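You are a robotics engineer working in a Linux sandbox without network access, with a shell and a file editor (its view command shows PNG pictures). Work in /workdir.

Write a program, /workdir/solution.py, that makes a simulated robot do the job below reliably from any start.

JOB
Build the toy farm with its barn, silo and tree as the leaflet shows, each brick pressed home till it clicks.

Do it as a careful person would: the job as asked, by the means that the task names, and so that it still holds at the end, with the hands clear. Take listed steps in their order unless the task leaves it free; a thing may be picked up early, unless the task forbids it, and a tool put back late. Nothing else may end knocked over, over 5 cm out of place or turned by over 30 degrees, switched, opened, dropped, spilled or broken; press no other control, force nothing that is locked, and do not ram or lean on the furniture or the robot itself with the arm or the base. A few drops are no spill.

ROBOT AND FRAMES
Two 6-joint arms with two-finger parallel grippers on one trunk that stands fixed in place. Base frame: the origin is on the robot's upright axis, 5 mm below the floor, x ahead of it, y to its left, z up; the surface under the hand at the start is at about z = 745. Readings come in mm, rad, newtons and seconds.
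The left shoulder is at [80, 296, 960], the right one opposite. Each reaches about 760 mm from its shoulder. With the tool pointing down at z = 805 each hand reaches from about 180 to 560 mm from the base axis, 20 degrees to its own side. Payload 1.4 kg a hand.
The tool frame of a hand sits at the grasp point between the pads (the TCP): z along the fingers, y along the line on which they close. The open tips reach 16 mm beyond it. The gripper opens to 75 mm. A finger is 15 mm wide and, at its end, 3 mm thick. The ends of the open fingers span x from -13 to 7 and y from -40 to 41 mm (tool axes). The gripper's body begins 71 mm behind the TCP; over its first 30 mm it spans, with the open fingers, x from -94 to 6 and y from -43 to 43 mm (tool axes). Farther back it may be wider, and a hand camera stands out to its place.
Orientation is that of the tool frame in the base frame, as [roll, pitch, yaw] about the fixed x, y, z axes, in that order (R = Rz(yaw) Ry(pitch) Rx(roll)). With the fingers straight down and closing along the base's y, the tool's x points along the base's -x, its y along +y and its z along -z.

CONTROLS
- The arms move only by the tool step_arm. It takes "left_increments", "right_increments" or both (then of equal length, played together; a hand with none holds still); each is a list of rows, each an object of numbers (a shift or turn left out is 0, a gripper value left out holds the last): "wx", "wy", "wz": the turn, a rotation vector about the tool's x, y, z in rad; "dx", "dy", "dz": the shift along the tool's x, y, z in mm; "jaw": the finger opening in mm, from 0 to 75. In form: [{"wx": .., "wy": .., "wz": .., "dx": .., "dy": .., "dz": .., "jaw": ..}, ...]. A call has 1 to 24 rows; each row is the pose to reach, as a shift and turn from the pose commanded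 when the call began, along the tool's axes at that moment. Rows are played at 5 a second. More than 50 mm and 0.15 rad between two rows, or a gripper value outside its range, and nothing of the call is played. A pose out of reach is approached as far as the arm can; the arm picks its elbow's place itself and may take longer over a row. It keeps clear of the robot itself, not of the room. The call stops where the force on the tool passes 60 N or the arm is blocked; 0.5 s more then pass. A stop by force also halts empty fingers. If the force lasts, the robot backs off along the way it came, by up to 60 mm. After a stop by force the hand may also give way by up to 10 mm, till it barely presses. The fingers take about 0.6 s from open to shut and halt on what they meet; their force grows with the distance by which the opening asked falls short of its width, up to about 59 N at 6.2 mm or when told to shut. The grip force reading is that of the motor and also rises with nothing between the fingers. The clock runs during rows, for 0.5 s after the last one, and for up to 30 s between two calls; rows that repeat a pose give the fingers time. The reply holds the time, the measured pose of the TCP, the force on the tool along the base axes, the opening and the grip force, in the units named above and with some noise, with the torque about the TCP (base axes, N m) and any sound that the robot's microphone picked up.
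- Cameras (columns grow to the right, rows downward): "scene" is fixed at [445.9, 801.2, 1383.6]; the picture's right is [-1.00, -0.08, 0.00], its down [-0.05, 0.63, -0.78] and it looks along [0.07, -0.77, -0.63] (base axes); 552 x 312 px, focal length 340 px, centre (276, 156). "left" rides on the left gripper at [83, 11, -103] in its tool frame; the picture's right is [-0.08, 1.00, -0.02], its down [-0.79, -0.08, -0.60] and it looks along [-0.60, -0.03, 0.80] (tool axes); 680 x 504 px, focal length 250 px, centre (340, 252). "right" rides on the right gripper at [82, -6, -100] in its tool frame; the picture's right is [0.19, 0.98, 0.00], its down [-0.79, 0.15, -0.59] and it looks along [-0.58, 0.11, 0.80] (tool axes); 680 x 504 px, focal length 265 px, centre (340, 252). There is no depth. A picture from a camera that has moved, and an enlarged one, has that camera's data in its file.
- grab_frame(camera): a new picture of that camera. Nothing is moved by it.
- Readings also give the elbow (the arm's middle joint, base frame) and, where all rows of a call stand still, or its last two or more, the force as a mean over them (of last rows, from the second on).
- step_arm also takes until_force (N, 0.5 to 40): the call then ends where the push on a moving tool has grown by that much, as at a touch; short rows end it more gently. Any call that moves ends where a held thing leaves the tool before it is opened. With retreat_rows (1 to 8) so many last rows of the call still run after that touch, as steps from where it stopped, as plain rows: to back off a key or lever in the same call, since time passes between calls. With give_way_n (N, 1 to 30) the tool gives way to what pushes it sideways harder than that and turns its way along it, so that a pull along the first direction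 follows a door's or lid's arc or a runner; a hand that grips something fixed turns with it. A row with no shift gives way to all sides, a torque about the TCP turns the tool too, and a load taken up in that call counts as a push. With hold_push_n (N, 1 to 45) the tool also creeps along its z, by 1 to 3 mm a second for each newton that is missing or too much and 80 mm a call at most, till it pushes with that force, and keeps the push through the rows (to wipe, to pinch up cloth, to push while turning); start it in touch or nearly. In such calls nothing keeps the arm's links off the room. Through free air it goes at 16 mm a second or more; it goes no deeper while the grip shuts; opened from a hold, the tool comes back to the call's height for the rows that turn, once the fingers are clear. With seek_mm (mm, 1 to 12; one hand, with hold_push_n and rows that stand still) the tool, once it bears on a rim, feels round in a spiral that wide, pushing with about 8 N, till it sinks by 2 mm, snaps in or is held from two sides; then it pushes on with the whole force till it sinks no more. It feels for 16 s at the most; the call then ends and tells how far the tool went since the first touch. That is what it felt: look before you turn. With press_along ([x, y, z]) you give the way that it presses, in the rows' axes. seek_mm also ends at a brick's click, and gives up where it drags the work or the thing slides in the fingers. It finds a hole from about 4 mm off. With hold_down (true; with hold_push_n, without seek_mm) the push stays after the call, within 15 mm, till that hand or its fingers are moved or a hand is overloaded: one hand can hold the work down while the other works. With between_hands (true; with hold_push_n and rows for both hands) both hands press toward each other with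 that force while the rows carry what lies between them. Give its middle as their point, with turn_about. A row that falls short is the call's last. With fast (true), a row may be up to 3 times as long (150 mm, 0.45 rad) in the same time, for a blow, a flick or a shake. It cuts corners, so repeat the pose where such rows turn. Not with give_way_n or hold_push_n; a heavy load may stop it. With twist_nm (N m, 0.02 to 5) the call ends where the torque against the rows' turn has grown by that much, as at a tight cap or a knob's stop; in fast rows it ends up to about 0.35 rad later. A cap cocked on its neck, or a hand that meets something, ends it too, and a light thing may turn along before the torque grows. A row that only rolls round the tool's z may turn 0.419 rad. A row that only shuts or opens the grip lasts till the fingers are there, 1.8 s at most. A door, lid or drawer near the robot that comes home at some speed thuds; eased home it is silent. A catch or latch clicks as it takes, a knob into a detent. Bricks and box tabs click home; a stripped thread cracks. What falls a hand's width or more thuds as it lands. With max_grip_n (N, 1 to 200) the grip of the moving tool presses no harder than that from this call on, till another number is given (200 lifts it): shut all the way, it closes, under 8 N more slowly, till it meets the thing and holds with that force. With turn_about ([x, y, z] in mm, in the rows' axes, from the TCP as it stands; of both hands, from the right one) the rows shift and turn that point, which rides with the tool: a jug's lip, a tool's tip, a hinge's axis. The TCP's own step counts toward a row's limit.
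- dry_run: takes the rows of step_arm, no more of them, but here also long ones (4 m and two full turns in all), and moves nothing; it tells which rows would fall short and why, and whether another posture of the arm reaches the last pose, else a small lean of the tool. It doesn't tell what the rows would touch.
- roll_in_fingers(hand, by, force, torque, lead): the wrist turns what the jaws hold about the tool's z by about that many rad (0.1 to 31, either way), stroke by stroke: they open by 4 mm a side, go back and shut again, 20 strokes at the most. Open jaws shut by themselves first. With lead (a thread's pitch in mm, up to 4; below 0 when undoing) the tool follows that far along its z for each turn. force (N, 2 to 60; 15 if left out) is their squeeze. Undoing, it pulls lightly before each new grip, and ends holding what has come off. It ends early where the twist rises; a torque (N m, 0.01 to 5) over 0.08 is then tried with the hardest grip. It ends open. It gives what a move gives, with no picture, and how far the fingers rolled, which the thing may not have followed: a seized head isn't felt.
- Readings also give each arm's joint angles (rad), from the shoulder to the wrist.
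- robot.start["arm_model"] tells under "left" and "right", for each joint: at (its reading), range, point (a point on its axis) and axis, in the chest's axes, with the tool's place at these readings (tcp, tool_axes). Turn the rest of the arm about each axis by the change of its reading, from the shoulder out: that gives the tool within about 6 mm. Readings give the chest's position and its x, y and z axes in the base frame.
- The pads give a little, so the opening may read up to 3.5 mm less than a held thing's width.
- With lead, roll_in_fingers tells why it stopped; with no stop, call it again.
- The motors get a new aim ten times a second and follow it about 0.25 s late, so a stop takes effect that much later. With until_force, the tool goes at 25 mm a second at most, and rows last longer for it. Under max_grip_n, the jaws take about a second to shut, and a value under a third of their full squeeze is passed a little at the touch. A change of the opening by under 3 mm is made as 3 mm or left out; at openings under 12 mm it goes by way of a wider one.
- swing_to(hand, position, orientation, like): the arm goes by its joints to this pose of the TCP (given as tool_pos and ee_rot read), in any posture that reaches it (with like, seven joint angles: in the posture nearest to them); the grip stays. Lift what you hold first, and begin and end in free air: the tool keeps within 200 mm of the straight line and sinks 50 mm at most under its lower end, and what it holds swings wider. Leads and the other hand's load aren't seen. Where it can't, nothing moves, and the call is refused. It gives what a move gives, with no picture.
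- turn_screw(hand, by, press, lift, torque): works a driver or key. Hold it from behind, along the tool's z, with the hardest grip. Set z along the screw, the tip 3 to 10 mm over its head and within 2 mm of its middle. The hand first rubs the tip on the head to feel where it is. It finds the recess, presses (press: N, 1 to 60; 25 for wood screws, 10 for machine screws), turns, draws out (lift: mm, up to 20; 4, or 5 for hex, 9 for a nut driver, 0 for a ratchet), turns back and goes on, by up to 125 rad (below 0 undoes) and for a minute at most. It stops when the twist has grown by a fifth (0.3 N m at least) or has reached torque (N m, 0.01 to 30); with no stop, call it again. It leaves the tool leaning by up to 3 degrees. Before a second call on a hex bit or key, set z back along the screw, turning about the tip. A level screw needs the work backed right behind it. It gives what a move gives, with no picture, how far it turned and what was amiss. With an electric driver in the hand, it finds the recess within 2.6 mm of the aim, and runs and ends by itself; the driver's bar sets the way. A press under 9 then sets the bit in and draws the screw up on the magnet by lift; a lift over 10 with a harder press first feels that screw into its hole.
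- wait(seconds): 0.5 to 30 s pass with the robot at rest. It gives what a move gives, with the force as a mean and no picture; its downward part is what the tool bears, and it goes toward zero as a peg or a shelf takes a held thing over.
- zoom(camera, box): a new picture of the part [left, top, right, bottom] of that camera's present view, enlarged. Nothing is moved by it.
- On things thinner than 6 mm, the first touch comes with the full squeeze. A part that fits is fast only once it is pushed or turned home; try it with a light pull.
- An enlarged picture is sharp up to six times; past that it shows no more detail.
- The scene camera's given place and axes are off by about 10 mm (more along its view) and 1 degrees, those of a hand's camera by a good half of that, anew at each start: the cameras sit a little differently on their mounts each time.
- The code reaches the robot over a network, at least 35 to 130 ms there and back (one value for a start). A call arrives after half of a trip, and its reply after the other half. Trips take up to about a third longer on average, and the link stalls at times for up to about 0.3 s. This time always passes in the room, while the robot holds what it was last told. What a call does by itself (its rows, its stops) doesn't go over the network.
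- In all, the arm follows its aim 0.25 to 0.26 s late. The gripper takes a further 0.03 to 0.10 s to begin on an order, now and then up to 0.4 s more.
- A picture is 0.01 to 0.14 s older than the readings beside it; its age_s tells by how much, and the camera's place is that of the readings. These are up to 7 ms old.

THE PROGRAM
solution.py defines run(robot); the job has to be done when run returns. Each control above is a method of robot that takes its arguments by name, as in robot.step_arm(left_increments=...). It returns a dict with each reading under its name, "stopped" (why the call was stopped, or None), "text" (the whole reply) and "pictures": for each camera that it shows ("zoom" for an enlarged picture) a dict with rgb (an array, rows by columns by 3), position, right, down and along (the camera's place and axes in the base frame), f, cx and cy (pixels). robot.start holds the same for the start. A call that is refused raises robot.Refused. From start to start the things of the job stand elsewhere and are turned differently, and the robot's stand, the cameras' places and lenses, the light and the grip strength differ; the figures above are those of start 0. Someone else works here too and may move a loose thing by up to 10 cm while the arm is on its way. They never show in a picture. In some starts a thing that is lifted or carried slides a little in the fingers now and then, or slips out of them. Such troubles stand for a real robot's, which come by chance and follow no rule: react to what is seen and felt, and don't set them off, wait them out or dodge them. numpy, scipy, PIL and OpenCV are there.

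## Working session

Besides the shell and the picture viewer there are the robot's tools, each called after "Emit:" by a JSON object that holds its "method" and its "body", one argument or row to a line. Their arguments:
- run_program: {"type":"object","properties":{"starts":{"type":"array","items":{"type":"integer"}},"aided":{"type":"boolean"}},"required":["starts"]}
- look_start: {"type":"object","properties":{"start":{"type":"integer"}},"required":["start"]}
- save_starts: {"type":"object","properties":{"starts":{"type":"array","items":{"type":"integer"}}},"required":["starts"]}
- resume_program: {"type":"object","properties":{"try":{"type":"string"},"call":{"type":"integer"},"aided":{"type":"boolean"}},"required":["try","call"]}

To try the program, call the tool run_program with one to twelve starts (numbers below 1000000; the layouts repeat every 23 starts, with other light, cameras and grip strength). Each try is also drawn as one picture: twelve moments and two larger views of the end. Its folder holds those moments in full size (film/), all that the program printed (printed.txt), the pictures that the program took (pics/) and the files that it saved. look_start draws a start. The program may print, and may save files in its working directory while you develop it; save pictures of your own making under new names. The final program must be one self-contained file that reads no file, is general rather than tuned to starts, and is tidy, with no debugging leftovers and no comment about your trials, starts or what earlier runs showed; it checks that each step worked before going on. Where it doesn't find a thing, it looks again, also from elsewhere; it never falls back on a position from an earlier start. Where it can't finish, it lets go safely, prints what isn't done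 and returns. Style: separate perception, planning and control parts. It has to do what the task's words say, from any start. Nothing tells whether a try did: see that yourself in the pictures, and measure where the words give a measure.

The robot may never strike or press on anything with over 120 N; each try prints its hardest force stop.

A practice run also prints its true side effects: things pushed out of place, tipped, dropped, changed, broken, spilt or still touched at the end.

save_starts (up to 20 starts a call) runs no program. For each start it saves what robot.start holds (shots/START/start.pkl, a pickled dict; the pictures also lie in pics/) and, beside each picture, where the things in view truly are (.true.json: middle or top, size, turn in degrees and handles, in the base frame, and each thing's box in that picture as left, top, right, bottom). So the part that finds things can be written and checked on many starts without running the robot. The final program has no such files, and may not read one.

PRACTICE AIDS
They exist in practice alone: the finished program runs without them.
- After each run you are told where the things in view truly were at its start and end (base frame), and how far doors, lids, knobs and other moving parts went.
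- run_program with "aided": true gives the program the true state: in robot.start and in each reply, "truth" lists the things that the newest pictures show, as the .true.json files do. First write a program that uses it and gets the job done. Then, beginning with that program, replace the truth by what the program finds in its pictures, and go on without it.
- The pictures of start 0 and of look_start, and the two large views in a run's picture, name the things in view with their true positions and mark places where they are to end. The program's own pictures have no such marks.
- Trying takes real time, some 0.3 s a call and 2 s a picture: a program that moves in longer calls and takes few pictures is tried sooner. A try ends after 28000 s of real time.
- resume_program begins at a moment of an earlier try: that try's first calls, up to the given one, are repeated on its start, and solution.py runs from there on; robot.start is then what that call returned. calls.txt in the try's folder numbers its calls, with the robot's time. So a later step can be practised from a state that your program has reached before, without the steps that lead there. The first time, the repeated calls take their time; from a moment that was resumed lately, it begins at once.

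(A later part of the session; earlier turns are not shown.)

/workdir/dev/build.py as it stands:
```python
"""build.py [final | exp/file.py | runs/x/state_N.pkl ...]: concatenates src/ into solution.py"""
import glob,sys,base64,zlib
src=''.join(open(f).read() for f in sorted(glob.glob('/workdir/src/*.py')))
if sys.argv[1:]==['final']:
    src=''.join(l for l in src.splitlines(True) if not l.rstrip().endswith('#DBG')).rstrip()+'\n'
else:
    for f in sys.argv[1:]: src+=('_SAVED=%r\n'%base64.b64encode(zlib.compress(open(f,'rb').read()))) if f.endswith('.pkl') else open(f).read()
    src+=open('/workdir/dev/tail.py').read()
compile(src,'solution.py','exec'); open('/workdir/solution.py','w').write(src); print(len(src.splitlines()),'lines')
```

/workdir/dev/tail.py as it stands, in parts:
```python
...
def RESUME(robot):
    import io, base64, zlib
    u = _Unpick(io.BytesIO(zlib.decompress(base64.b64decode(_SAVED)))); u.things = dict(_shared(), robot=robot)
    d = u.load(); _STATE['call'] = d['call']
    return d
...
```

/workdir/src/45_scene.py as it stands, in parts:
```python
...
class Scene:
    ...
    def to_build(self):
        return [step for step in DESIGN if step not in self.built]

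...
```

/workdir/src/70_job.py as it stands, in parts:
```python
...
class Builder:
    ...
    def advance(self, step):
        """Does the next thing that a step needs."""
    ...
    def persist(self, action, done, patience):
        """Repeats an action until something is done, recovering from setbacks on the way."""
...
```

Emit:
{"method": "resume_program", "body": {
  "try": "045_start220",
  "call": 546
}}

```text
start 220: the program ran to its end; ended at 1178 s after 442 calls; force stops 0; side effects: none; picture: runs/046_start220/film.png
truly, at the start (base frame, mm): beige base plate middle [517.0, 16.0, 748.0], turned -5.0 degrees; red two-by-three brick middle [545.0, 295.0, 755.0], turned -11.0 degrees; red two-by-three brick middle [542.0, 432.0, 755.0], turned 2.0 degrees; yellow two-by-two brick middle [315.0, 520.0, 755.0], turned 23.0 degrees; red two-by-three brick middle [381.0, 65.0, 755.0], turned -166.0 degrees; red two-by-three brick middle [592.0, -143.0, 755.0], turned -12.0 degrees; white three-by-six building plate middle [403.0, 190.0, 748.0], turned -92.0 degrees; red two-by-three brick middle [470.0, -105.0, 755.0], turned 106.0 degrees; grey two-by-three sloped brick middle [424.0, 322.0, 755.0], turned 136.0 degrees; grey two-by-three sloped brick middle [510.0, 225.0, 755.0], turned -84.0 degrees; grey two-by-three sloped brick middle [442.0, -255.0, 755.0], turned -173.0 degrees; grey two-by-three sloped brick middle [281.0, 370.0, 755.0], turned 16.0 degrees; white two-by-three building tile middle [657.0, 436.0, 746.0], turned 118.0 degrees; blue round brick middle [312.0, 23.0, 755.0], turned -168.0 degrees; white round brick middle [572.0, -210.0, 755.0], turned -117.0 degrees; blue round brick middle [466.0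, 367.0, 755.0], turned 14.0 degrees
truly, at the end (base frame, mm): beige base plate middle [415.0, 32.0, 748.0], turned -5.0 degrees; red two-by-three brick middle [354.0, 61.0, 780.0], turned -95.0 degrees; red two-by-three brick middle [418.0, 56.0, 780.0], turned -95.0 degrees; yellow two-by-two brick middle [387.0, 66.0, 761.0], turned -5.0 degrees; red two-by-three brick middle [418.0, 56.0, 761.0], turned -95.0 degrees; red two-by-three brick middle [386.0, 58.0, 806.0], turned 85.0 degrees; white three-by-six building plate middle [386.0, 58.0, 793.0], turned -5.0 degrees; red two-by-three brick middle [354.0, 61.0, 761.0], turned 85.0 degrees; grey two-by-three sloped brick middle [370.0, 60.0, 825.0], turned 175.0 degrees; grey two-by-three sloped brick middle [418.0, 56.0, 806.0], turned -5.0 degrees; grey two-by-three sloped brick middle [354.0, 61.0, 806.0], turned 175.0 degrees; grey two-by-three sloped brick middle [402.0, 57.0, 825.0], turned -5.0 degrees; white two-by-three building tile middle [386.0, 59.0, 836.0], turned 85.0 degrees; blue round brick middle [482.0, 58.0, 800.0], turned 175.0 degrees; white round brick middle [482.0, 58.0, 780.0], turned -95.0 degrees; blue round brick middle [482.0, 58.0, 761.0], turned -5.0 degrees
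[]
```

```bash
cd /workdir && python dev/sum.py '046*'; grep -v "settle\|line up" runs/046_start220/trace.txt | head -40 | cut -c1-170; cat > exp/short.py <<'EOF'
def run(robot):
    builder = RESUME(robot)['builder']; builder.ready = True
    for a in builder.arms: a.goal = a.angles
    step = builder.scene.to_build[0]
    builder.persist(lambda: builder.advance(step), lambda: step in builder.scene.built and builder.handler.all_home, 24)
EOF
python dev/build.py runs/045_start212/state_529.pkl exp/short.py
```

```text
046_start220 1178s T546:<548 grey slope of step 5 is not on its studs>p 24 24 24p 24t 18 18 18 12 12t 12 18 12t
[546 0s] TIP PRESS grey slope of step 5 left [-5.5 24.  74.6] 180.0 open 1
[548 640s]   last built grey slope of step 5 0.83 1.02 [1.53, -0.23, 4.26, -0.07, 0.4, -0.14]
[548 640s] SETBACK the grey slope of step 5 is not on its studs
[550 642s]   ferry cost 2.42
[550 642s] PICK grey slope left [424.8  52.7 807.4] tilt 8.0 width 47.5
[552 648s]   close look 0.8 0.68 [ 0.2  0.2 -1.1  0.1  0.2  0.1] z 54.26
[552 648s]   approach True [ 0.2  0.2 -1.1] 0.09
[555 650s]   close look 0.9 0.51 [ 0.   0.5  0.7 -0.  -0.3  0.1] z 54.96
[557 653s]   gripped 46.8 [ 1.5  0.2  0.2 -0.   0.1  0.2]
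[558 654s] PUT grey slope [460.1 189.4 742.3] lean 0.54
[560 657s]   in hand 0.86 0.68 [ 0.1  0.  -0.6 -0.  -0.   0. ]
[561 659s]   put z 1.14 lean 0.38 True
[564 662s] SEARCH ['grey slope'] [459.4 189.4 752. ]
[566 665s]   new grey slope [458.  189.  752.7] -30.09 0.81 1.1 []
[566 665s] PICK grey slope left [458.  189.  752.7] tilt 8.0 width 47.5
[568 668s]   close look 0.84 1.02 [ 0. -0.  0. -0. -0.  0.] z 0.06
[568 668s]   approach True [-0.1  0.1 -0.7] 0.19
[571 670s]   close look 0.92 0.54 [ 0.   0.3  0.1 -0.   0.   0.1] z 0.18
[573 673s]   gripped 46.8 [-0.5  0.3  0.   0.1 -0.3 -0. ]
[574 674s] PLACE grey slope of step 5 left [1. 0. 0.]
[576 678s]   in hand 0.84 0.71 [-0.7 -0.  -0.5  0.  -0.  -0. ]
[576 678s]   sighting 0.39 11
[576 678s]   hover [ 5.2  0.2 32.1 -0.4 -0.1  0.2]
[581 681s]   in hand 0.87 0.84 [ 0.2  0.  -0.3 -0.  -0.  -0. ]
[581 681s]   aligned [3.18, -0.52, 8.64, -0.17, 0.08, 0.14]
[586 685s]   in hand 0.88 0.83 [ 0. -0.  0. -0. -0.  0.]
[586 685s]   aligned [1.36, -0.83, 9.67, -0.29, 0.55, 0.1]
[588 686s]   in hand 0.87 0.82 [-0.  0.  0.  0. -0. -0.]
[588 686s]   aligned [1.38, -0.8, 9.66, -0.29, 0.54, 0.09]
[590 688s]   in hand 0.82 0.95 [-0.1 -0.   0.1 -0.  -0.   0. ]
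[590 688s]   touch grey slope [0.04, 0.06, 3.17, 0.15, 1.31, 0.09] [-0.5  0.9  8.8]
[593 691s]   TEXT step_arm ['heard: click']
[594 691s]   in hand 0.71 0.96 [-0.2 -0.1  0.3 -0.  -0.   0. ]
[594 691s]   press 24 [0.24, -0.02, -0.4, -0.15, 0.21, 0.1] [-0.4 -0.6 22.6]
[595 694s]   released [-2.4  1.2 -4.1  0.3  0.6  0.1] 55.6
[596 695s] PICK grey slope left [427.6 320.4 753.9] tilt 8.0 width 47.5
[598 699s]   close look 0.94 0.94 [ 0. -0. -0. -0. -0. -0.] z -0.4
[598 699s]   approach True [-2.4  1.4 -2.2] 0.1
[601 701s]   close look 0.89 0.65 [ 0.5 -0.1  0.6 -0.  -0.1 -0. ] z 0.19
[604 705s]   gripped 46.6 [-0.1 -0.1  0.3  0.  -0.1  0.1]
2850 lines
```

Emit:
{"method": "resume_program", "body": {
  "try": "045_start212",
  "call": 529
}}

```text
start 212: the program ran to its end; ended at 777 s after 66 calls; force stops 0; side effects: none; picture: runs/047_start212/film.png
truly, at the start (base frame, mm): beige base plate middle [475.0, -15.0, 755.0], turned -157.0 degrees; red two-by-three brick middle [582.0, 280.0, 761.0], turned -117.0 degrees; red two-by-three brick middle [619.0, -82.0, 761.0], turned 163.0 degrees; yellow two-by-two brick middle [434.0, -356.0, 761.0], turned -68.0 degrees; red two-by-three brick middle [530.0, -498.0, 761.0], turned 136.0 degrees; red two-by-three brick middle [515.0, 140.0, 761.0], turned -142.0 degrees; white three-by-six building plate middle [723.0, 291.0, 755.0], turned -91.0 degrees; red two-by-three brick middle [425.0, 407.0, 761.0], turned -120.0 degrees; grey two-by-three sloped brick middle [671.0, -491.0, 761.0], turned 178.0 degrees; grey two-by-three sloped brick middle [667.0, -292.0, 761.0], turned 90.0 degrees; grey two-by-three sloped brick middle [432.0, -255.0, 761.0], turned 91.0 degrees; grey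 two-by-three sloped brick middle [606.0, -371.0, 761.0], turned 17.0 degrees; white two-by-three building tile middle [403.0, 231.0, 753.0], turned 72.0 degrees; blue round brick middle [637.0, -160.0, 761.0], turned -173.0 degrees; white round brick middle [398.0, 141.0, 761.0], turned 179.0 degrees; blue round brick middle [489.0, -189.0, 761.0], turned 73.0 degrees
truly, at the end (base frame, mm): beige base plate middle [465.0, -96.0, 755.0], turned -158.0 degrees; red two-by-three brick middle [474.0, -118.0, 787.0], turned -68.0 degrees; red two-by-three brick middle [504.0, -106.0, 812.0], turned 112.0 degrees; red two-by-three brick middle [533.0, -94.0, 787.0], turned 112.0 degrees; white three-by-six building plate middle [504.0, -106.0, 799.0], turned -158.0 degrees; red two-by-three brick middle [474.0, -118.0, 767.0], turned 112.0 degrees; grey two-by-three sloped brick middle [518.0, -100.0, 832.0], turned 22.0 degrees; grey two-by-three sloped brick middle [533.0, -94.0, 812.0], turned 22.0 degrees; grey two-by-three sloped brick middle [474.0, -118.0, 812.0], turned -158.0 degrees; white two-by-three building tile middle [403.0, 231.0, 753.0], turned 72.0 degrees; blue round brick middle [637.0, -160.0, 761.0], turned -173.0 degrees; white round brick middle [398.0, 141.0, 761.0], turned 179.0 degrees; blue round brick middle [489.0, -189.0, 761.0], turned 73.0 degrees; white round brick middle [553.0, -414.0, 761.0], turned 115.0 degrees; grey round brick middle [678.0, 39.0, 761.0], turned 156.0 degrees; brown round brick middle [453.0, 279.0, 761.0], turned -177.0 degrees
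```

```bash
cd /workdir && python dev/sum.py '047*'; python dev/build.py; cp -r src src_bak_047
```

```text
047_start212 777s dddd 18
2844 lines
```

Emit:
{"method": "run_program", "body": {
  "starts": [221,222,223,224,225,226,227,228,229,230,231,232]
}}

```text
start 221: the program ran to its end; ended at 1123 s after 900 calls; force stops 0; side effects: none; picture: runs/048_start221/film.png
truly, at the start (base frame, mm): beige base plate middle [405.0, -33.0, 744.0], turned -159.0 degrees; red two-by-three brick middle [330.0, -448.0, 750.0], turned 153.0 degrees; red two-by-three brick middle [563.0, 26.0, 750.0], turned -34.0 degrees; yellow two-by-two brick middle [551.0, -497.0, 750.0], turned 141.0 degrees; red two-by-three brick middle [567.0, -37.0, 750.0], turned -43.0 degrees; red two-by-three brick middle [493.0, 269.0, 750.0], turned 106.0 degrees; white three-by-six building plate middle [376.0, 151.0, 744.0], turned -74.0 degrees; red two-by-three brick middle [511.0, -295.0, 750.0], turned 2.0 degrees; grey two-by-three sloped brick middle [442.0, -518.0, 750.0], turned 134.0 degrees; grey two-by-three sloped brick middle [701.0, 338.0, 750.0], turned 115.0 degrees; grey two-by-three sloped brick middle [471.0, -191.0, 750.0], turned -64.0 degrees; grey two-by-three sloped brick middle [568.0, 228.0, 750.0], turned 47.0 degrees; white two-by-three building tile middle [687.0, 213.0, 742.0], turned 136.0 degrees; blue round brick middle [509.0, -382.0, 750.0], turned 155.0 degrees; white round brick middle [615.0, 63.0, 750.0], turned -91.0 degrees; blue round brick middle [550.0, 120.0, 750.0], turned -154.0 degrees
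truly, at the end (base frame, mm): beige base plate middle [412.0, -30.0, 744.0], turned -160.0 degrees; red two-by-three brick middle [420.0, -52.0, 757.0], turned 110.0 degrees; red two-by-three brick middle [420.0, -52.0, 776.0], turned -70.0 degrees; yellow two-by-two brick middle [453.0, -49.0, 757.0], turned -160.0 degrees; red two-by-three brick middle [450.0, -42.0, 802.0], turned -70.0 degrees; red two-by-three brick middle [480.0, -31.0, 776.0], turned 110.0 degrees; white three-by-six building plate middle [450.0, -42.0, 789.0], turned 20.0 degrees; grey two-by-three sloped brick middle [420.0, -52.0, 802.0], turned -160.0 degrees; grey two-by-three sloped brick middle [435.0, -47.0, 821.0], turned -160.0 degrees; grey two-by-three sloped brick middle [480.0, -31.0, 802.0], turned 20.0 degrees; white two-by-three building tile middle [450.0, -42.0, 832.0], turned 110.0 degrees; blue round brick middle [362.0, -82.0, 795.0], turned -160.0 degrees; white round brick middle [362.0, -82.0, 815.0], turned -160.0 degrees; blue round brick middle [362.0, -82.0, 757.0], turned -160.0 degrees; white round brick middle [362.0, -82.0, 776.0], turned -70.0 degrees; grey round brick middle [362.0, -82.0, 834.0], turned 20.0 degrees
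The farm is built.

start 222: the program ran to its end; ended at 1131 s after 880 calls; force stops 0; side effects: none; picture: runs/048_start222/film.png
truly, at the start (base frame, mm): beige base plate middle [533.0, 53.0, 753.0], turned 174.0 degrees; red two-by-three brick middle [554.0, 173.0, 760.0], turned 2.0 degrees; red two-by-three brick middle [378.0, 173.0, 760.0], turned 138.0 degrees; yellow two-by-two brick middle [373.0, 99.0, 760.0], turned 88.0 degrees; red two-by-three brick middle [531.0, -187.0, 760.0], turned 45.0 degrees; red two-by-three brick middle [640.0, -164.0, 760.0], turned 128.0 degrees; white three-by-six building plate middle [663.0, 106.0, 753.0], turned 78.0 degrees; red two-by-three brick middle [387.0, -264.0, 760.0], turned -62.0 degrees; grey two-by-three sloped brick middle [378.0, 283.0, 760.0], turned -170.0 degrees; grey two-by-three sloped brick middle [360.0, -38.0, 760.0], turned 147.0 degrees; grey two-by-three sloped brick middle [496.0, -72.0, 760.0], turned -179.0 degrees; grey two-by-three sloped brick middle [410.0, 424.0, 760.0], turned 166.0 degrees; white two-by-three building tile middle [565.0, 554.0, 751.0], turned 36.0 degrees; blue round brick middle [304.0, 141.0, 760.0], turned -123.0 degrees; white round brick middle [676.0, 204.0, 760.0], turned 145.0 degrees; blue round brick middle [618.0, 435.0, 760.0], turned 77.0 degrees
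truly, at the end (base frame, mm): beige base plate middle [413.0, 67.0, 753.0], turned 175.0 degrees; red two-by-three brick middle [416.0, 91.0, 766.0], turned -95.0 degrees; red two-by-three brick middle [352.0, 97.0, 766.0], turned 85.0 degrees; yellow two-by-two brick middle [385.0, 102.0, 766.0], turned 175.0 degrees; red two-by-three brick middle [352.0, 97.0, 785.0], turned 85.0 degrees; red two-by-three brick middle [384.0, 94.0, 811.0], turned -95.0 degrees; white three-by-six building plate middle [384.0, 94.0, 798.0], turned 175.0 degrees; red two-by-three brick middle [416.0, 91.0, 785.0], turned 85.0 degrees; grey two-by-three sloped brick middle [416.0, 91.0, 811.0], turned -5.0 degrees; grey two-by-three sloped brick middle [352.0, 97.0, 811.0], turned 175.0 degrees; grey two-by-three sloped brick middle [400.0, 93.0, 830.0], turned -5.0 degrees; grey two-by-three sloped brick middle [368.0, 96.0, 830.0], turned 175.0 degrees; white two-by-three building tile middle [384.0, 94.0, 841.0], turned -95.0 degrees; blue round brick middle [480.0, 93.0, 766.0], turned 175.0 degrees; white round brick middle [480.0, 93.0, 824.0], turned 175.0 degrees; blue round brick middle [480.0, 93.0, 805.0], turned -5.0 degrees
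The farm is built.

start 223: the program ran to its end; ended at 1254 s after 984 calls; force stops 0; side effects: none; picture: runs/048_start223/film.png
truly, at the start (base frame, mm): beige base plate middle [506.0, -135.0, 747.0], turned -102.0 degrees; red two-by-three brick middle [517.0, -359.0, 753.0], turned -80.0 degrees; red two-by-three brick middle [379.0, -113.0, 753.0], turned -132.0 degrees; yellow two-by-two brick middle [475.0, -256.0, 753.0], turned 145.0 degrees; red two-by-three brick middle [535.0, 231.0, 753.0], turned 38.0 degrees; red two-by-three brick middle [474.0, 311.0, 753.0], turned 148.0 degrees; white three-by-six building plate middle [673.0, 197.0, 747.0], turned 70.0 degrees; red two-by-three brick middle [359.0, 53.0, 753.0], turned -88.0 degrees; grey two-by-three sloped brick middle [304.0, -167.0, 753.0], turned -137.0 degrees; grey two-by-three sloped brick middle [453.0, -434.0, 753.0], turned -1.0 degrees; grey two-by-three sloped brick middle [355.0, 208.0, 753.0], turned 13.0 degrees; grey two-by-three sloped brick middle [374.0, -335.0, 753.0], turned 133.0 degrees; white two-by-three building tile middle [519.0, 119.0, 744.0], turned -87.0 degrees; blue round brick middle [275.0, -486.0, 753.0], turned -31.0 degrees; white round brick middle [604.0, 352.0, 753.0], turned -35.0 degrees; blue round brick middle [288.0, -75.0, 753.0], turned 171.0 degrees
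truly, at the end (base frame, mm): beige base plate middle [444.0, -138.0, 747.0], turned -101.0 degrees; red two-by-three brick middle [467.0, -142.0, 759.0], turned -11.0 degrees; red two-by-three brick middle [480.0, -80.0, 759.0], turned 169.0 degrees; yellow two-by-two brick middle [481.0, -112.0, 759.0], turned 169.0 degrees; red two-by-three brick middle [473.0, -111.0, 804.0], turned -11.0 degrees; red two-by-three brick middle [467.0, -142.0, 779.0], turned -11.0 degrees; white three-by-six building plate middle [473.0, -111.0, 791.0], turned 79.0 degrees; red two-by-three brick middle [480.0, -80.0, 779.0], turned 169.0 degrees; grey two-by-three sloped brick middle [477.0, -95.0, 823.0], turned 79.0 degrees; grey two-by-three sloped brick middle [480.0, -80.0, 804.0], turned 79.0 degrees; grey two-by-three sloped brick middle [470.0, -127.0, 823.0], turned -101.0 degrees; grey two-by-three sloped brick middle [467.0, -142.0, 804.0], turned -101.0 degrees; white two-by-three building tile middle [474.0, -111.0, 834.0], turned 169.0 degrees; blue round brick middle [463.0, -207.0, 798.0], turned -11.0 degrees; white round brick middle [463.0, -207.0, 817.0], turned 169.0 degrees; blue round brick middle [463.0, -207.0, 759.0], turned 79.0 degrees
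The farm is built.

start 224: the program ran to its end; ended at 1372 s after 1080 calls; force stops 0; side effects: none; picture: runs/048_start224/film.png
truly, at the start (base frame, mm): beige base plate middle [542.0, 104.0, 748.0], turned -72.0 degrees; red two-by-three brick middle [443.0, -148.0, 754.0], turned -29.0 degrees; red two-by-three brick middle [457.0, -351.0, 754.0], turned -128.0 degrees; yellow two-by-two brick middle [615.0, 234.0, 754.0], turned 151.0 degrees; red two-by-three brick middle [402.0, -253.0, 754.0], turned 93.0 degrees; red two-by-three brick middle [630.0, -52.0, 754.0], turned -20.0 degrees; white three-by-six building plate middle [405.0, 318.0, 748.0], turned -17.0 degrees; red two-by-three brick middle [649.0, -278.0, 754.0], turned -149.0 degrees; grey two-by-three sloped brick middle [430.0, -4.0, 754.0], turned 51.0 degrees; grey two-by-three sloped brick middle [659.0, 10.0, 754.0], turned -16.0 degrees; grey two-by-three sloped brick middle [478.0, -241.0, 754.0], turned -11.0 degrees; grey two-by-three sloped brick middle [700.0, 454.0, 754.0], turned -8.0 degrees; white two-by-three building tile middle [378.0, 488.0, 746.0], turned -129.0 degrees; blue round brick middle [407.0, 385.0, 754.0], turned -4.0 degrees; white round brick middle [497.0, 375.0, 754.0], turned 40.0 degrees; blue round brick middle [604.0, 527.0, 754.0], turned 68.0 degrees
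truly, at the end (base frame, mm): beige base plate middle [446.0, 129.0, 748.0], turned -73.0 degrees; red two-by-three brick middle [469.0, 136.0, 761.0], turned 17.0 degrees; red two-by-three brick middle [450.0, 197.0, 761.0], turned -163.0 degrees; yellow two-by-two brick middle [467.0, 169.0, 761.0], turned 107.0 degrees; red two-by-three brick middle [450.0, 197.0, 780.0], turned -163.0 degrees; red two-by-three brick middle [459.0, 167.0, 805.0], turned 17.0 degrees; white three-by-six building plate middle [459.0, 167.0, 793.0], turned -73.0 degrees; red two-by-three brick middle [469.0, 136.0, 780.0], turned -163.0 degrees; grey two-by-three sloped brick middle [450.0, 197.0, 805.0], turned 107.0 degrees; grey two-by-three sloped brick middle [464.0, 151.0, 825.0], turned -73.0 degrees; grey two-by-three sloped brick middle [469.0, 136.0, 805.0], turned -73.0 degrees; grey two-by-three sloped brick middle [454.0, 182.0, 825.0], turned 107.0 degrees; white two-by-three building tile middle [459.0, 167.0, 835.0], turned -163.0 degrees; blue round brick middle [495.0, 77.0, 761.0], turned -73.0 degrees; white round brick middle [495.0, 77.0, 780.0], turned 17.0 degrees; blue round brick middle [495.0, 77.0, 799.0], turned 17.0 degrees
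The farm is built.

start 225: the program ran to its end; ended at 1223 s after 943 calls; force stops 0; side effects: none; picture: runs/048_start225/film.png
truly, at the start (base frame, mm): beige base plate middle [412.0, 127.0, 738.0], turned 17.0 degrees; red two-by-three brick middle [242.0, 414.0, 744.0], turned -64.0 degrees; red two-by-three brick middle [506.0, -79.0, 744.0], turned 108.0 degrees; yellow two-by-two brick middle [565.0, -35.0, 744.0], turned 11.0 degrees; red two-by-three brick middle [452.0, -210.0, 744.0], turned -90.0 degrees; red two-by-three brick middle [327.0, 508.0, 744.0], turned 89.0 degrees; white three-by-six building plate middle [329.0, 326.0, 738.0], turned 24.0 degrees; red two-by-three brick middle [603.0, 171.0, 744.0], turned -136.0 degrees; grey two-by-three sloped brick middle [462.0, -139.0, 744.0], turned 106.0 degrees; grey two-by-three sloped brick middle [351.0, -84.0, 744.0], turned 37.0 degrees; grey two-by-three sloped brick middle [375.0, -166.0, 744.0], turned 158.0 degrees; grey two-by-three sloped brick middle [412.0, 548.0, 744.0], turned 17.0 degrees; white two-by-three building tile middle [447.0, 275.0, 736.0], turned -90.0 degrees; blue round brick middle [640.0, -7.0, 744.0], turned 23.0 degrees; white round brick middle [389.0, 267.0, 744.0], turned 170.0 degrees; blue round brick middle [479.0, 475.0, 744.0], turned 74.0 degrees
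truly, at the end (base frame, mm): beige base plate middle [461.0, 171.0, 738.0], turned 17.0 degrees; red two-by-three brick middle [529.0, 167.0, 770.0], turned 107.0 degrees; red two-by-three brick middle [499.0, 157.0, 795.0], turned 107.0 degrees; red two-by-three brick middle [468.0, 148.0, 770.0], turned -73.0 degrees; red two-by-three brick middle [529.0, 167.0, 750.0], turned 107.0 degrees; white three-by-six building plate middle [499.0, 158.0, 782.0], turned 17.0 degrees; red two-by-three brick middle [468.0, 148.0, 750.0], turned -73.0 degrees; grey two-by-three sloped brick middle [484.0, 153.0, 815.0], turned -162.0 degrees; grey two-by-three sloped brick middle [468.0, 148.0, 795.0], turned -163.0 degrees; grey two-by-three sloped brick middle [514.0, 162.0, 815.0], turned 18.0 degrees; grey two-by-three sloped brick middle [529.0, 167.0, 795.0], turned 17.0 degrees; white two-by-three building tile middle [499.0, 157.0, 825.0], turned -72.0 degrees; blue round brick middle [410.0, 121.0, 789.0], turned 17.0 degrees; white round brick middle [410.0, 121.0, 770.0], turned 107.0 degrees; blue round brick middle [410.0, 121.0, 750.0], turned 17.0 degrees; white round brick middle [410.0, 121.0, 808.0], turned -163.0 degrees
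The farm is built.

start 226: the program ran to its end; ended at 1091 s after 824 calls; force stops 0; side effects: none; picture: runs/048_start226/film.png
truly, at the start (base frame, mm): beige base plate middle [418.0, 108.0, 749.0], turned -94.0 degrees; red two-by-three brick middle [529.0, -98.0, 756.0], turned -102.0 degrees; red two-by-three brick middle [372.0, 358.0, 756.0], turned -158.0 degrees; yellow two-by-two brick middle [458.0, -154.0, 756.0], turned 21.0 degrees; red two-by-three brick middle [291.0, -256.0, 756.0], turned -66.0 degrees; red two-by-three brick middle [577.0, 226.0, 756.0], turned 101.0 degrees; white three-by-six building plate middle [464.0, 458.0, 749.0], turned 95.0 degrees; red two-by-three brick middle [367.0, -255.0, 756.0], turned -178.0 degrees; grey two-by-three sloped brick middle [324.0, 584.0, 756.0], turned 120.0 degrees; grey two-by-three sloped brick middle [565.0, 121.0, 756.0], turned -127.0 degrees; grey two-by-three sloped brick middle [392.0, 285.0, 756.0], turned 3.0 degrees; grey two-by-three sloped brick middle [309.0, -9.0, 756.0], turned -131.0 degrees; white two-by-three building tile middle [323.0, 227.0, 747.0], turned -68.0 degrees; blue round brick middle [409.0, -28.0, 756.0], turned -47.0 degrees; white round brick middle [418.0, -301.0, 756.0], turned 136.0 degrees; blue round brick middle [626.0, -292.0, 756.0], turned -39.0 degrees
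truly, at the end (base frame, mm): beige base plate middle [417.0, 107.0, 749.0], turned -94.0 degrees; red two-by-three brick middle [441.0, 105.0, 781.0], turned -4.0 degrees; red two-by-three brick middle [445.0, 169.0, 762.0], turned 176.0 degrees; yellow two-by-two brick middle [451.0, 137.0, 762.0], turned -4.0 degrees; red two-by-three brick middle [445.0, 169.0, 781.0], turned 176.0 degrees; red two-by-three brick middle [441.0, 105.0, 762.0], turned -4.0 degrees; white three-by-six building plate middle [443.0, 137.0, 794.0], turned -94.0 degrees; red two-by-three brick middle [443.0, 137.0, 807.0], turned 176.0 degrees; grey two-by-three sloped brick middle [444.0, 153.0, 826.0], turned 86.0 degrees; grey two-by-three sloped brick middle [442.0, 121.0, 826.0], turned -94.0 degrees; grey two-by-three sloped brick middle [441.0, 105.0, 807.0], turned -94.0 degrees; grey two-by-three sloped brick middle [445.0, 169.0, 807.0], turned 86.0 degrees; white two-by-three building tile middle [443.0, 137.0, 837.0], turned -4.0 degrees; blue round brick middle [444.0, 41.0, 762.0], turned -4.0 degrees; white round brick middle [444.0, 41.0, 781.0], turned 176.0 degrees; blue round brick middle [444.0, 41.0, 801.0], turned -4.0 degrees
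The farm is built.

start 227: the program ran to its end; ended at 1136 s after 918 calls; force stops 0; side effects: none; picture: runs/048_start227/film.png
truly, at the start (base frame, mm): beige base plate middle [454.0, 151.0, 749.0], turned 9.0 degrees; red two-by-three brick middle [405.0, 602.0, 755.0], turned -136.0 degrees; red two-by-three brick middle [627.0, 172.0, 755.0], turned -27.0 degrees; yellow two-by-two brick middle [446.0, -338.0, 755.0], turned -76.0 degrees; red two-by-three brick middle [605.0, 347.0, 755.0], turned -177.0 degrees; red two-by-three brick middle [429.0, 457.0, 755.0], turned 2.0 degrees; white three-by-six building plate middle [760.0, 457.0, 749.0], turned -39.0 degrees; red two-by-three brick middle [378.0, -96.0, 755.0], turned -34.0 degrees; grey two-by-three sloped brick middle [455.0, 32.0, 755.0], turned -55.0 degrees; grey two-by-three sloped brick middle [571.0, 498.0, 755.0], turned 67.0 degrees; grey two-by-three sloped brick middle [373.0, -164.0, 755.0], turned 9.0 degrees; grey two-by-three sloped brick middle [557.0, -178.0, 755.0], turned -18.0 degrees; white two-by-three building tile middle [712.0, 278.0, 747.0], turned 6.0 degrees; blue round brick middle [451.0, -32.0, 755.0], turned 159.0 degrees; white round brick middle [743.0, 367.0, 755.0], turned 41.0 degrees; blue round brick middle [630.0, -45.0, 755.0], turned -78.0 degrees
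truly, at the end (base frame, mm): beige base plate middle [457.0, 150.0, 749.0], turned 9.0 degrees; red two-by-three brick middle [524.0, 136.0, 781.0], turned -81.0 degrees; red two-by-three brick middle [492.0, 131.0, 806.0], turned 99.0 degrees; yellow two-by-two brick middle [493.0, 123.0, 762.0], turned 99.0 degrees; red two-by-three brick middle [461.0, 126.0, 781.0], turned 99.0 degrees; red two-by-three brick middle [524.0, 136.0, 762.0], turned -81.0 degrees; white three-by-six building plate middle [492.0, 131.0, 794.0], turned 9.0 degrees; red two-by-three brick middle [461.0, 126.0, 762.0], turned 99.0 degrees; grey two-by-three sloped brick middle [524.0, 136.0, 806.0], turned 9.0 degrees; grey two-by-three sloped brick middle [508.0, 134.0, 826.0], turned 9.0 degrees; grey two-by-three sloped brick middle [461.0, 126.0, 807.0], turned -171.0 degrees; grey two-by-three sloped brick middle [476.0, 129.0, 826.0], turned -171.0 degrees; white two-by-three building tile middle [492.0, 131.0, 836.0], turned -81.0 degrees; blue round brick middle [399.0, 109.0, 762.0], turned -171.0 degrees; white round brick middle [399.0, 109.0, 819.0], turned 9.0 degrees; blue round brick middle [399.0, 109.0, 800.0], turned -81.0 degrees
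The farm is built.

start 228: the program ran to its end; ended at 1119 s after 926 calls; force stops 0; side effects: none; picture: runs/048_start228/film.png
truly, at the start (base frame, mm): beige base plate middle [409.0, -100.0, 745.0], turned 124.0 degrees; red two-by-three brick middle [331.0, -432.0, 751.0], turned 139.0 degrees; red two-by-three brick middle [532.0, -529.0, 751.0], turned -75.0 degrees; yellow two-by-two brick middle [448.0, 388.0, 751.0], turned -18.0 degrees; red two-by-three brick middle [319.0, 122.0, 751.0], turned -23.0 degrees; red two-by-three brick middle [379.0, 235.0, 751.0], turned -18.0 degrees; white three-by-six building plate middle [551.0, 396.0, 745.0], turned -161.0 degrees; red two-by-three brick middle [583.0, 327.0, 751.0], turned -161.0 degrees; grey two-by-three sloped brick middle [501.0, 184.0, 751.0], turned -60.0 degrees; grey two-by-three sloped brick middle [472.0, -389.0, 751.0], turned -163.0 degrees; grey two-by-three sloped brick middle [594.0, -83.0, 751.0], turned -160.0 degrees; grey two-by-three sloped brick middle [400.0, -454.0, 751.0], turned -19.0 degrees; white two-by-three building tile middle [330.0, 305.0, 743.0], turned -128.0 degrees; blue round brick middle [497.0, -292.0, 751.0], turned -102.0 degrees; white round brick middle [409.0, -271.0, 751.0], turned -123.0 degrees; blue round brick middle [307.0, -214.0, 751.0], turned 104.0 degrees
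truly, at the end (base frame, mm): beige base plate middle [391.0, -100.0, 745.0], turned 121.0 degrees; red two-by-three brick middle [411.0, -88.0, 758.0], turned 31.0 degrees; red two-by-three brick middle [411.0, -88.0, 777.0], turned 31.0 degrees; yellow two-by-two brick middle [402.0, -56.0, 758.0], turned -59.0 degrees; red two-by-three brick middle [379.0, -33.0, 758.0], turned 31.0 degrees; red two-by-three brick middle [379.0, -33.0, 777.0], turned -149.0 degrees; white three-by-six building plate middle [395.0, -60.0, 790.0], turned 121.0 degrees; red two-by-three brick middle [395.0, -60.0, 803.0], turned -149.0 degrees; grey two-by-three sloped brick middle [403.0, -74.0, 822.0], turned -60.0 degrees; grey two-by-three sloped brick middle [411.0, -88.0, 803.0], turned -59.0 degrees; grey two-by-three sloped brick middle [387.0, -46.0, 822.0], turned 121.0 degrees; grey two-by-three sloped brick middle [379.0, -33.0, 803.0], turned 121.0 degrees; white two-by-three building tile middle [395.0, -60.0, 833.0], turned -150.0 degrees; blue round brick middle [451.0, -139.0, 796.0], turned -149.0 degrees; white round brick middle [451.0, -139.0, 777.0], turned -149.0 degrees; blue round brick middle [451.0, -139.0, 758.0], turned 31.0 degrees
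The farm is built.

start 229: the program ran to its end; ended at 1049 s after 793 calls; force stops 0; side effects: none; picture: runs/048_start229/film.png
truly, at the start (base frame, mm): beige base plate middle [545.0, 112.0, 752.0], turned -11.0 degrees; red two-by-three brick middle [477.0, 551.0, 758.0], turned -76.0 degrees; red two-by-three brick middle [373.0, 351.0, 758.0], turned 20.0 degrees; yellow two-by-two brick middle [336.0, -257.0, 758.0], turned -7.0 degrees; red two-by-three brick middle [587.0, -230.0, 758.0], turned 27.0 degrees; red two-by-three brick middle [352.0, 185.0, 758.0], turned 132.0 degrees; white three-by-six building plate middle [476.0, 251.0, 752.0], turned 165.0 degrees; red two-by-three brick middle [574.0, 227.0, 758.0], turned 154.0 degrees; grey two-by-three sloped brick middle [488.0, -328.0, 758.0], turned 153.0 degrees; grey two-by-three sloped brick middle [541.0, 480.0, 758.0], turned 72.0 degrees; grey two-by-three sloped brick middle [562.0, -131.0, 758.0], turned 103.0 degrees; grey two-by-three sloped brick middle [476.0, -147.0, 758.0], turned -12.0 degrees; white two-by-three building tile middle [429.0, 440.0, 750.0], turned -119.0 degrees; blue round brick middle [334.0, 132.0, 758.0], turned 47.0 degrees; white round brick middle [660.0, 407.0, 758.0], turned -95.0 degrees; blue round brick middle [538.0, 362.0, 758.0], turned 61.0 degrees
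truly, at the end (base frame, mm): beige base plate middle [473.0, 148.0, 752.0], turned -10.0 degrees; red two-by-three brick middle [414.0, 182.0, 784.0], turned -100.0 degrees; red two-by-three brick middle [477.0, 171.0, 765.0], turned 80.0 degrees; red two-by-three brick middle [446.0, 177.0, 810.0], turned 80.0 degrees; red two-by-three brick middle [414.0, 182.0, 765.0], turned 80.0 degrees; white three-by-six building plate middle [446.0, 177.0, 797.0], turned 170.0 degrees; grey two-by-three sloped brick middle [414.0, 182.0, 810.0], turned 170.0 degrees; grey two-by-three sloped brick middle [477.0, 171.0, 810.0], turned -10.0 degrees; grey two-by-three sloped brick middle [461.0, 174.0, 829.0], turned -10.0 degrees; grey two-by-three sloped brick middle [430.0, 180.0, 829.0], turned 170.0 degrees; white two-by-three building tile middle [446.0, 177.0, 840.0], turned -100.0 degrees; blue round brick middle [542.0, 168.0, 803.0], turned 80.0 degrees; white round brick middle [542.0, 168.0, 822.0], turned -100.0 degrees; blue round brick middle [542.0, 168.0, 765.0], turned -10.0 degrees; white round brick middle [542.0, 168.0, 784.0], turned 80.0 degrees; grey round brick middle [542.0, 168.0, 842.0], turned -100.0 degrees
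The farm is built.

start 230: the program ran to its end; ended at 1192 s after 1016 calls; force stops 0; side effects: none; picture: runs/048_start230/film.png
truly, at the start (base frame, mm): beige base plate middle [435.0, -43.0, 750.0], turned -92.0 degrees; red two-by-three brick middle [489.0, -287.0, 757.0], turned -50.0 degrees; red two-by-three brick middle [353.0, -398.0, 757.0], turned -148.0 degrees; yellow two-by-two brick middle [393.0, -178.0, 757.0], turned 121.0 degrees; red two-by-three brick middle [484.0, -177.0, 757.0], turned 43.0 degrees; red two-by-three brick middle [614.0, -202.0, 757.0], turned 136.0 degrees; white three-by-six building plate middle [528.0, 210.0, 750.0], turned 0.0 degrees; red two-by-three brick middle [621.0, -114.0, 757.0], turned -136.0 degrees; grey two-by-three sloped brick middle [501.0, 304.0, 757.0], turned 111.0 degrees; grey two-by-three sloped brick middle [326.0, -87.0, 757.0], turned 111.0 degrees; grey two-by-three sloped brick middle [402.0, -236.0, 757.0], turned 100.0 degrees; grey two-by-three sloped brick middle [454.0, 408.0, 757.0], turned 43.0 degrees; white two-by-three building tile middle [699.0, 388.0, 748.0], turned 171.0 degrees; blue round brick middle [470.0, 139.0, 757.0], turned 130.0 degrees; white round brick middle [625.0, -352.0, 757.0], turned -2.0 degrees; blue round brick middle [532.0, -470.0, 757.0], turned -38.0 degrees
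truly, at the end (base frame, mm): beige base plate middle [431.0, -42.0, 750.0], turned -92.0 degrees; red two-by-three brick middle [455.0, -43.0, 763.0], turned -2.0 degrees; red two-by-three brick middle [457.0, 21.0, 782.0], turned 178.0 degrees; yellow two-by-two brick middle [464.0, -11.0, 763.0], turned 178.0 degrees; red two-by-three brick middle [457.0, 21.0, 763.0], turned -2.0 degrees; red two-by-three brick middle [455.0, -43.0, 782.0], turned 178.0 degrees; white three-by-six building plate middle [456.0, -11.0, 795.0], turned -92.0 degrees; red two-by-three brick middle [456.0, -11.0, 808.0], turned -2.0 degrees; grey two-by-three sloped brick middle [457.0, 5.0, 827.0], turned 88.0 degrees; grey two-by-three sloped brick middle [457.0, 21.0, 808.0], turned 88.0 degrees; grey two-by-three sloped brick middle [455.0, -43.0, 808.0], turned -92.0 degrees; grey two-by-three sloped brick middle [456.0, -27.0, 827.0], turned -92.0 degrees; white two-by-three building tile middle [456.0, -11.0, 838.0], turned 178.0 degrees; blue round brick middle [461.0, -107.0, 801.0], turned 88.0 degrees; white round brick middle [461.0, -107.0, 782.0], turned -2.0 degrees; blue round brick middle [461.0, -107.0, 763.0], turned -2.0 degrees
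The farm is built.

start 231: the program ran to its end; ended at 1131 s after 863 calls; force stops 0; side effects: none; picture: runs/048_start231/film.png
truly, at the start (base frame, mm): beige base plate middle [494.0, -114.0, 749.0], turned -65.0 degrees; red two-by-three brick middle [466.0, -401.0, 755.0], turned -61.0 degrees; red two-by-three brick middle [498.0, 335.0, 755.0], turned -112.0 degrees; yellow two-by-two brick middle [320.0, -175.0, 755.0], turned -127.0 degrees; red two-by-three brick middle [671.0, 124.0, 755.0], turned -145.0 degrees; red two-by-three brick middle [606.0, 86.0, 755.0], turned -138.0 degrees; white three-by-six building plate middle [677.0, 347.0, 749.0], turned 138.0 degrees; red two-by-three brick middle [371.0, -398.0, 755.0], turned 178.0 degrees; grey two-by-three sloped brick middle [526.0, -487.0, 755.0], turned -117.0 degrees; grey two-by-three sloped brick middle [535.0, 136.0, 755.0], turned -8.0 degrees; grey two-by-three sloped brick middle [500.0, -250.0, 755.0], turned 3.0 degrees; grey two-by-three sloped brick middle [768.0, 222.0, 755.0], turned 34.0 degrees; white two-by-three building tile middle [392.0, 66.0, 747.0], turned -35.0 degrees; blue round brick middle [284.0, -529.0, 755.0], turned -139.0 degrees; white round brick middle [333.0, -244.0, 755.0], turned 143.0 degrees; blue round brick middle [551.0, -300.0, 755.0], turned -171.0 degrees
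truly, at the end (base frame, mm): beige base plate middle [438.0, -137.0, 749.0], turned -66.0 degrees; red two-by-three brick middle [460.0, -127.0, 762.0], turned -156.0 degrees; red two-by-three brick middle [433.0, -69.0, 781.0], turned -156.0 degrees; yellow two-by-two brick middle [454.0, -95.0, 762.0], turned -66.0 degrees; red two-by-three brick middle [446.0, -98.0, 807.0], turned -156.0 degrees; red two-by-three brick middle [460.0, -127.0, 781.0], turned -156.0 degrees; white three-by-six building plate middle [446.0, -98.0, 794.0], turned 114.0 degrees; red two-by-three brick middle [433.0, -69.0, 762.0], turned -156.0 degrees; grey two-by-three sloped brick middle [460.0, -127.0, 807.0], turned -66.0 degrees; grey two-by-three sloped brick middle [440.0, -84.0, 826.0], turned 114.0 degrees; grey two-by-three sloped brick middle [433.0, -69.0, 807.0], turned 114.0 degrees; grey two-by-three sloped brick middle [453.0, -113.0, 826.0], turned -66.0 degrees; white two-by-three building tile middle [447.0, -98.0, 837.0], turned 24.0 degrees; blue round brick middle [493.0, -182.0, 800.0], turned -156.0 degrees; white round brick middle [494.0, -182.0, 781.0], turned 114.0 degrees; blue round brick middle [494.0, -182.0, 762.0], turned -156.0 degrees
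The farm is built.

start 232: the program ran to its end; ended at 1060 s after 807 calls; force stops 0; side effects: none; picture: runs/048_start232/film.png
truly, at the start (base frame, mm): beige base plate middle [400.0, -65.0, 736.0], turned -93.0 degrees; red two-by-three brick middle [366.0, 349.0, 742.0], turned -18.0 degrees; red two-by-three brick middle [532.0, -119.0, 742.0], turned 120.0 degrees; yellow two-by-two brick middle [304.0, -387.0, 742.0], turned 93.0 degrees; red two-by-three brick middle [464.0, 166.0, 742.0], turned -11.0 degrees; red two-by-three brick middle [306.0, -312.0, 742.0], turned -19.0 degrees; white three-by-six building plate middle [280.0, -79.0, 736.0], turned -97.0 degrees; red two-by-three brick middle [500.0, -320.0, 742.0], turned -66.0 degrees; grey two-by-three sloped brick middle [451.0, 62.0, 742.0], turned -126.0 degrees; grey two-by-three sloped brick middle [402.0, -201.0, 742.0], turned -109.0 degrees; grey two-by-three sloped brick middle [708.0, 336.0, 742.0], turned 45.0 degrees; grey two-by-three sloped brick middle [506.0, 333.0, 742.0], turned 57.0 degrees; white two-by-three building tile middle [677.0, 400.0, 733.0], turned 119.0 degrees; blue round brick middle [575.0, 14.0, 742.0], turned 26.0 degrees; white round brick middle [386.0, 147.0, 742.0], turned -12.0 degrees; blue round brick middle [305.0, -181.0, 742.0], turned -33.0 degrees
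truly, at the end (base frame, mm): beige base plate middle [399.0, -63.0, 736.0], turned -93.0 degrees; red two-by-three brick middle [425.0, -32.0, 793.0], turned 177.0 degrees; red two-by-three brick middle [427.0, 0.0, 748.0], turned 177.0 degrees; yellow two-by-two brick middle [433.0, -32.0, 748.0], turned -93.0 degrees; red two-by-three brick middle [427.0, 0.0, 768.0], turned -3.0 degrees; red two-by-three brick middle [423.0, -64.0, 768.0], turned -3.0 degrees; white three-by-six building plate middle [425.0, -32.0, 780.0], turned -93.0 degrees; red two-by-three brick middle [423.0, -64.0, 748.0], turned -3.0 degrees; grey two-by-three sloped brick middle [427.0, 0.0, 793.0], turned 87.0 degrees; grey two-by-three sloped brick middle [423.0, -64.0, 793.0], turned -93.0 degrees; grey two-by-three sloped brick middle [424.0, -48.0, 812.0], turned -93.0 degrees; grey two-by-three sloped brick middle [426.0, -16.0, 812.0], turned 87.0 degrees; white two-by-three building tile middle [425.0, -32.0, 823.0], turned 177.0 degrees; blue round brick middle [428.0, -128.0, 787.0], turned -3.0 degrees; white round brick middle [428.0, -128.0, 768.0], turned -3.0 degrees; blue round brick middle [428.0, -128.0, 748.0], turned -93.0 degrees
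The farm is built.
```

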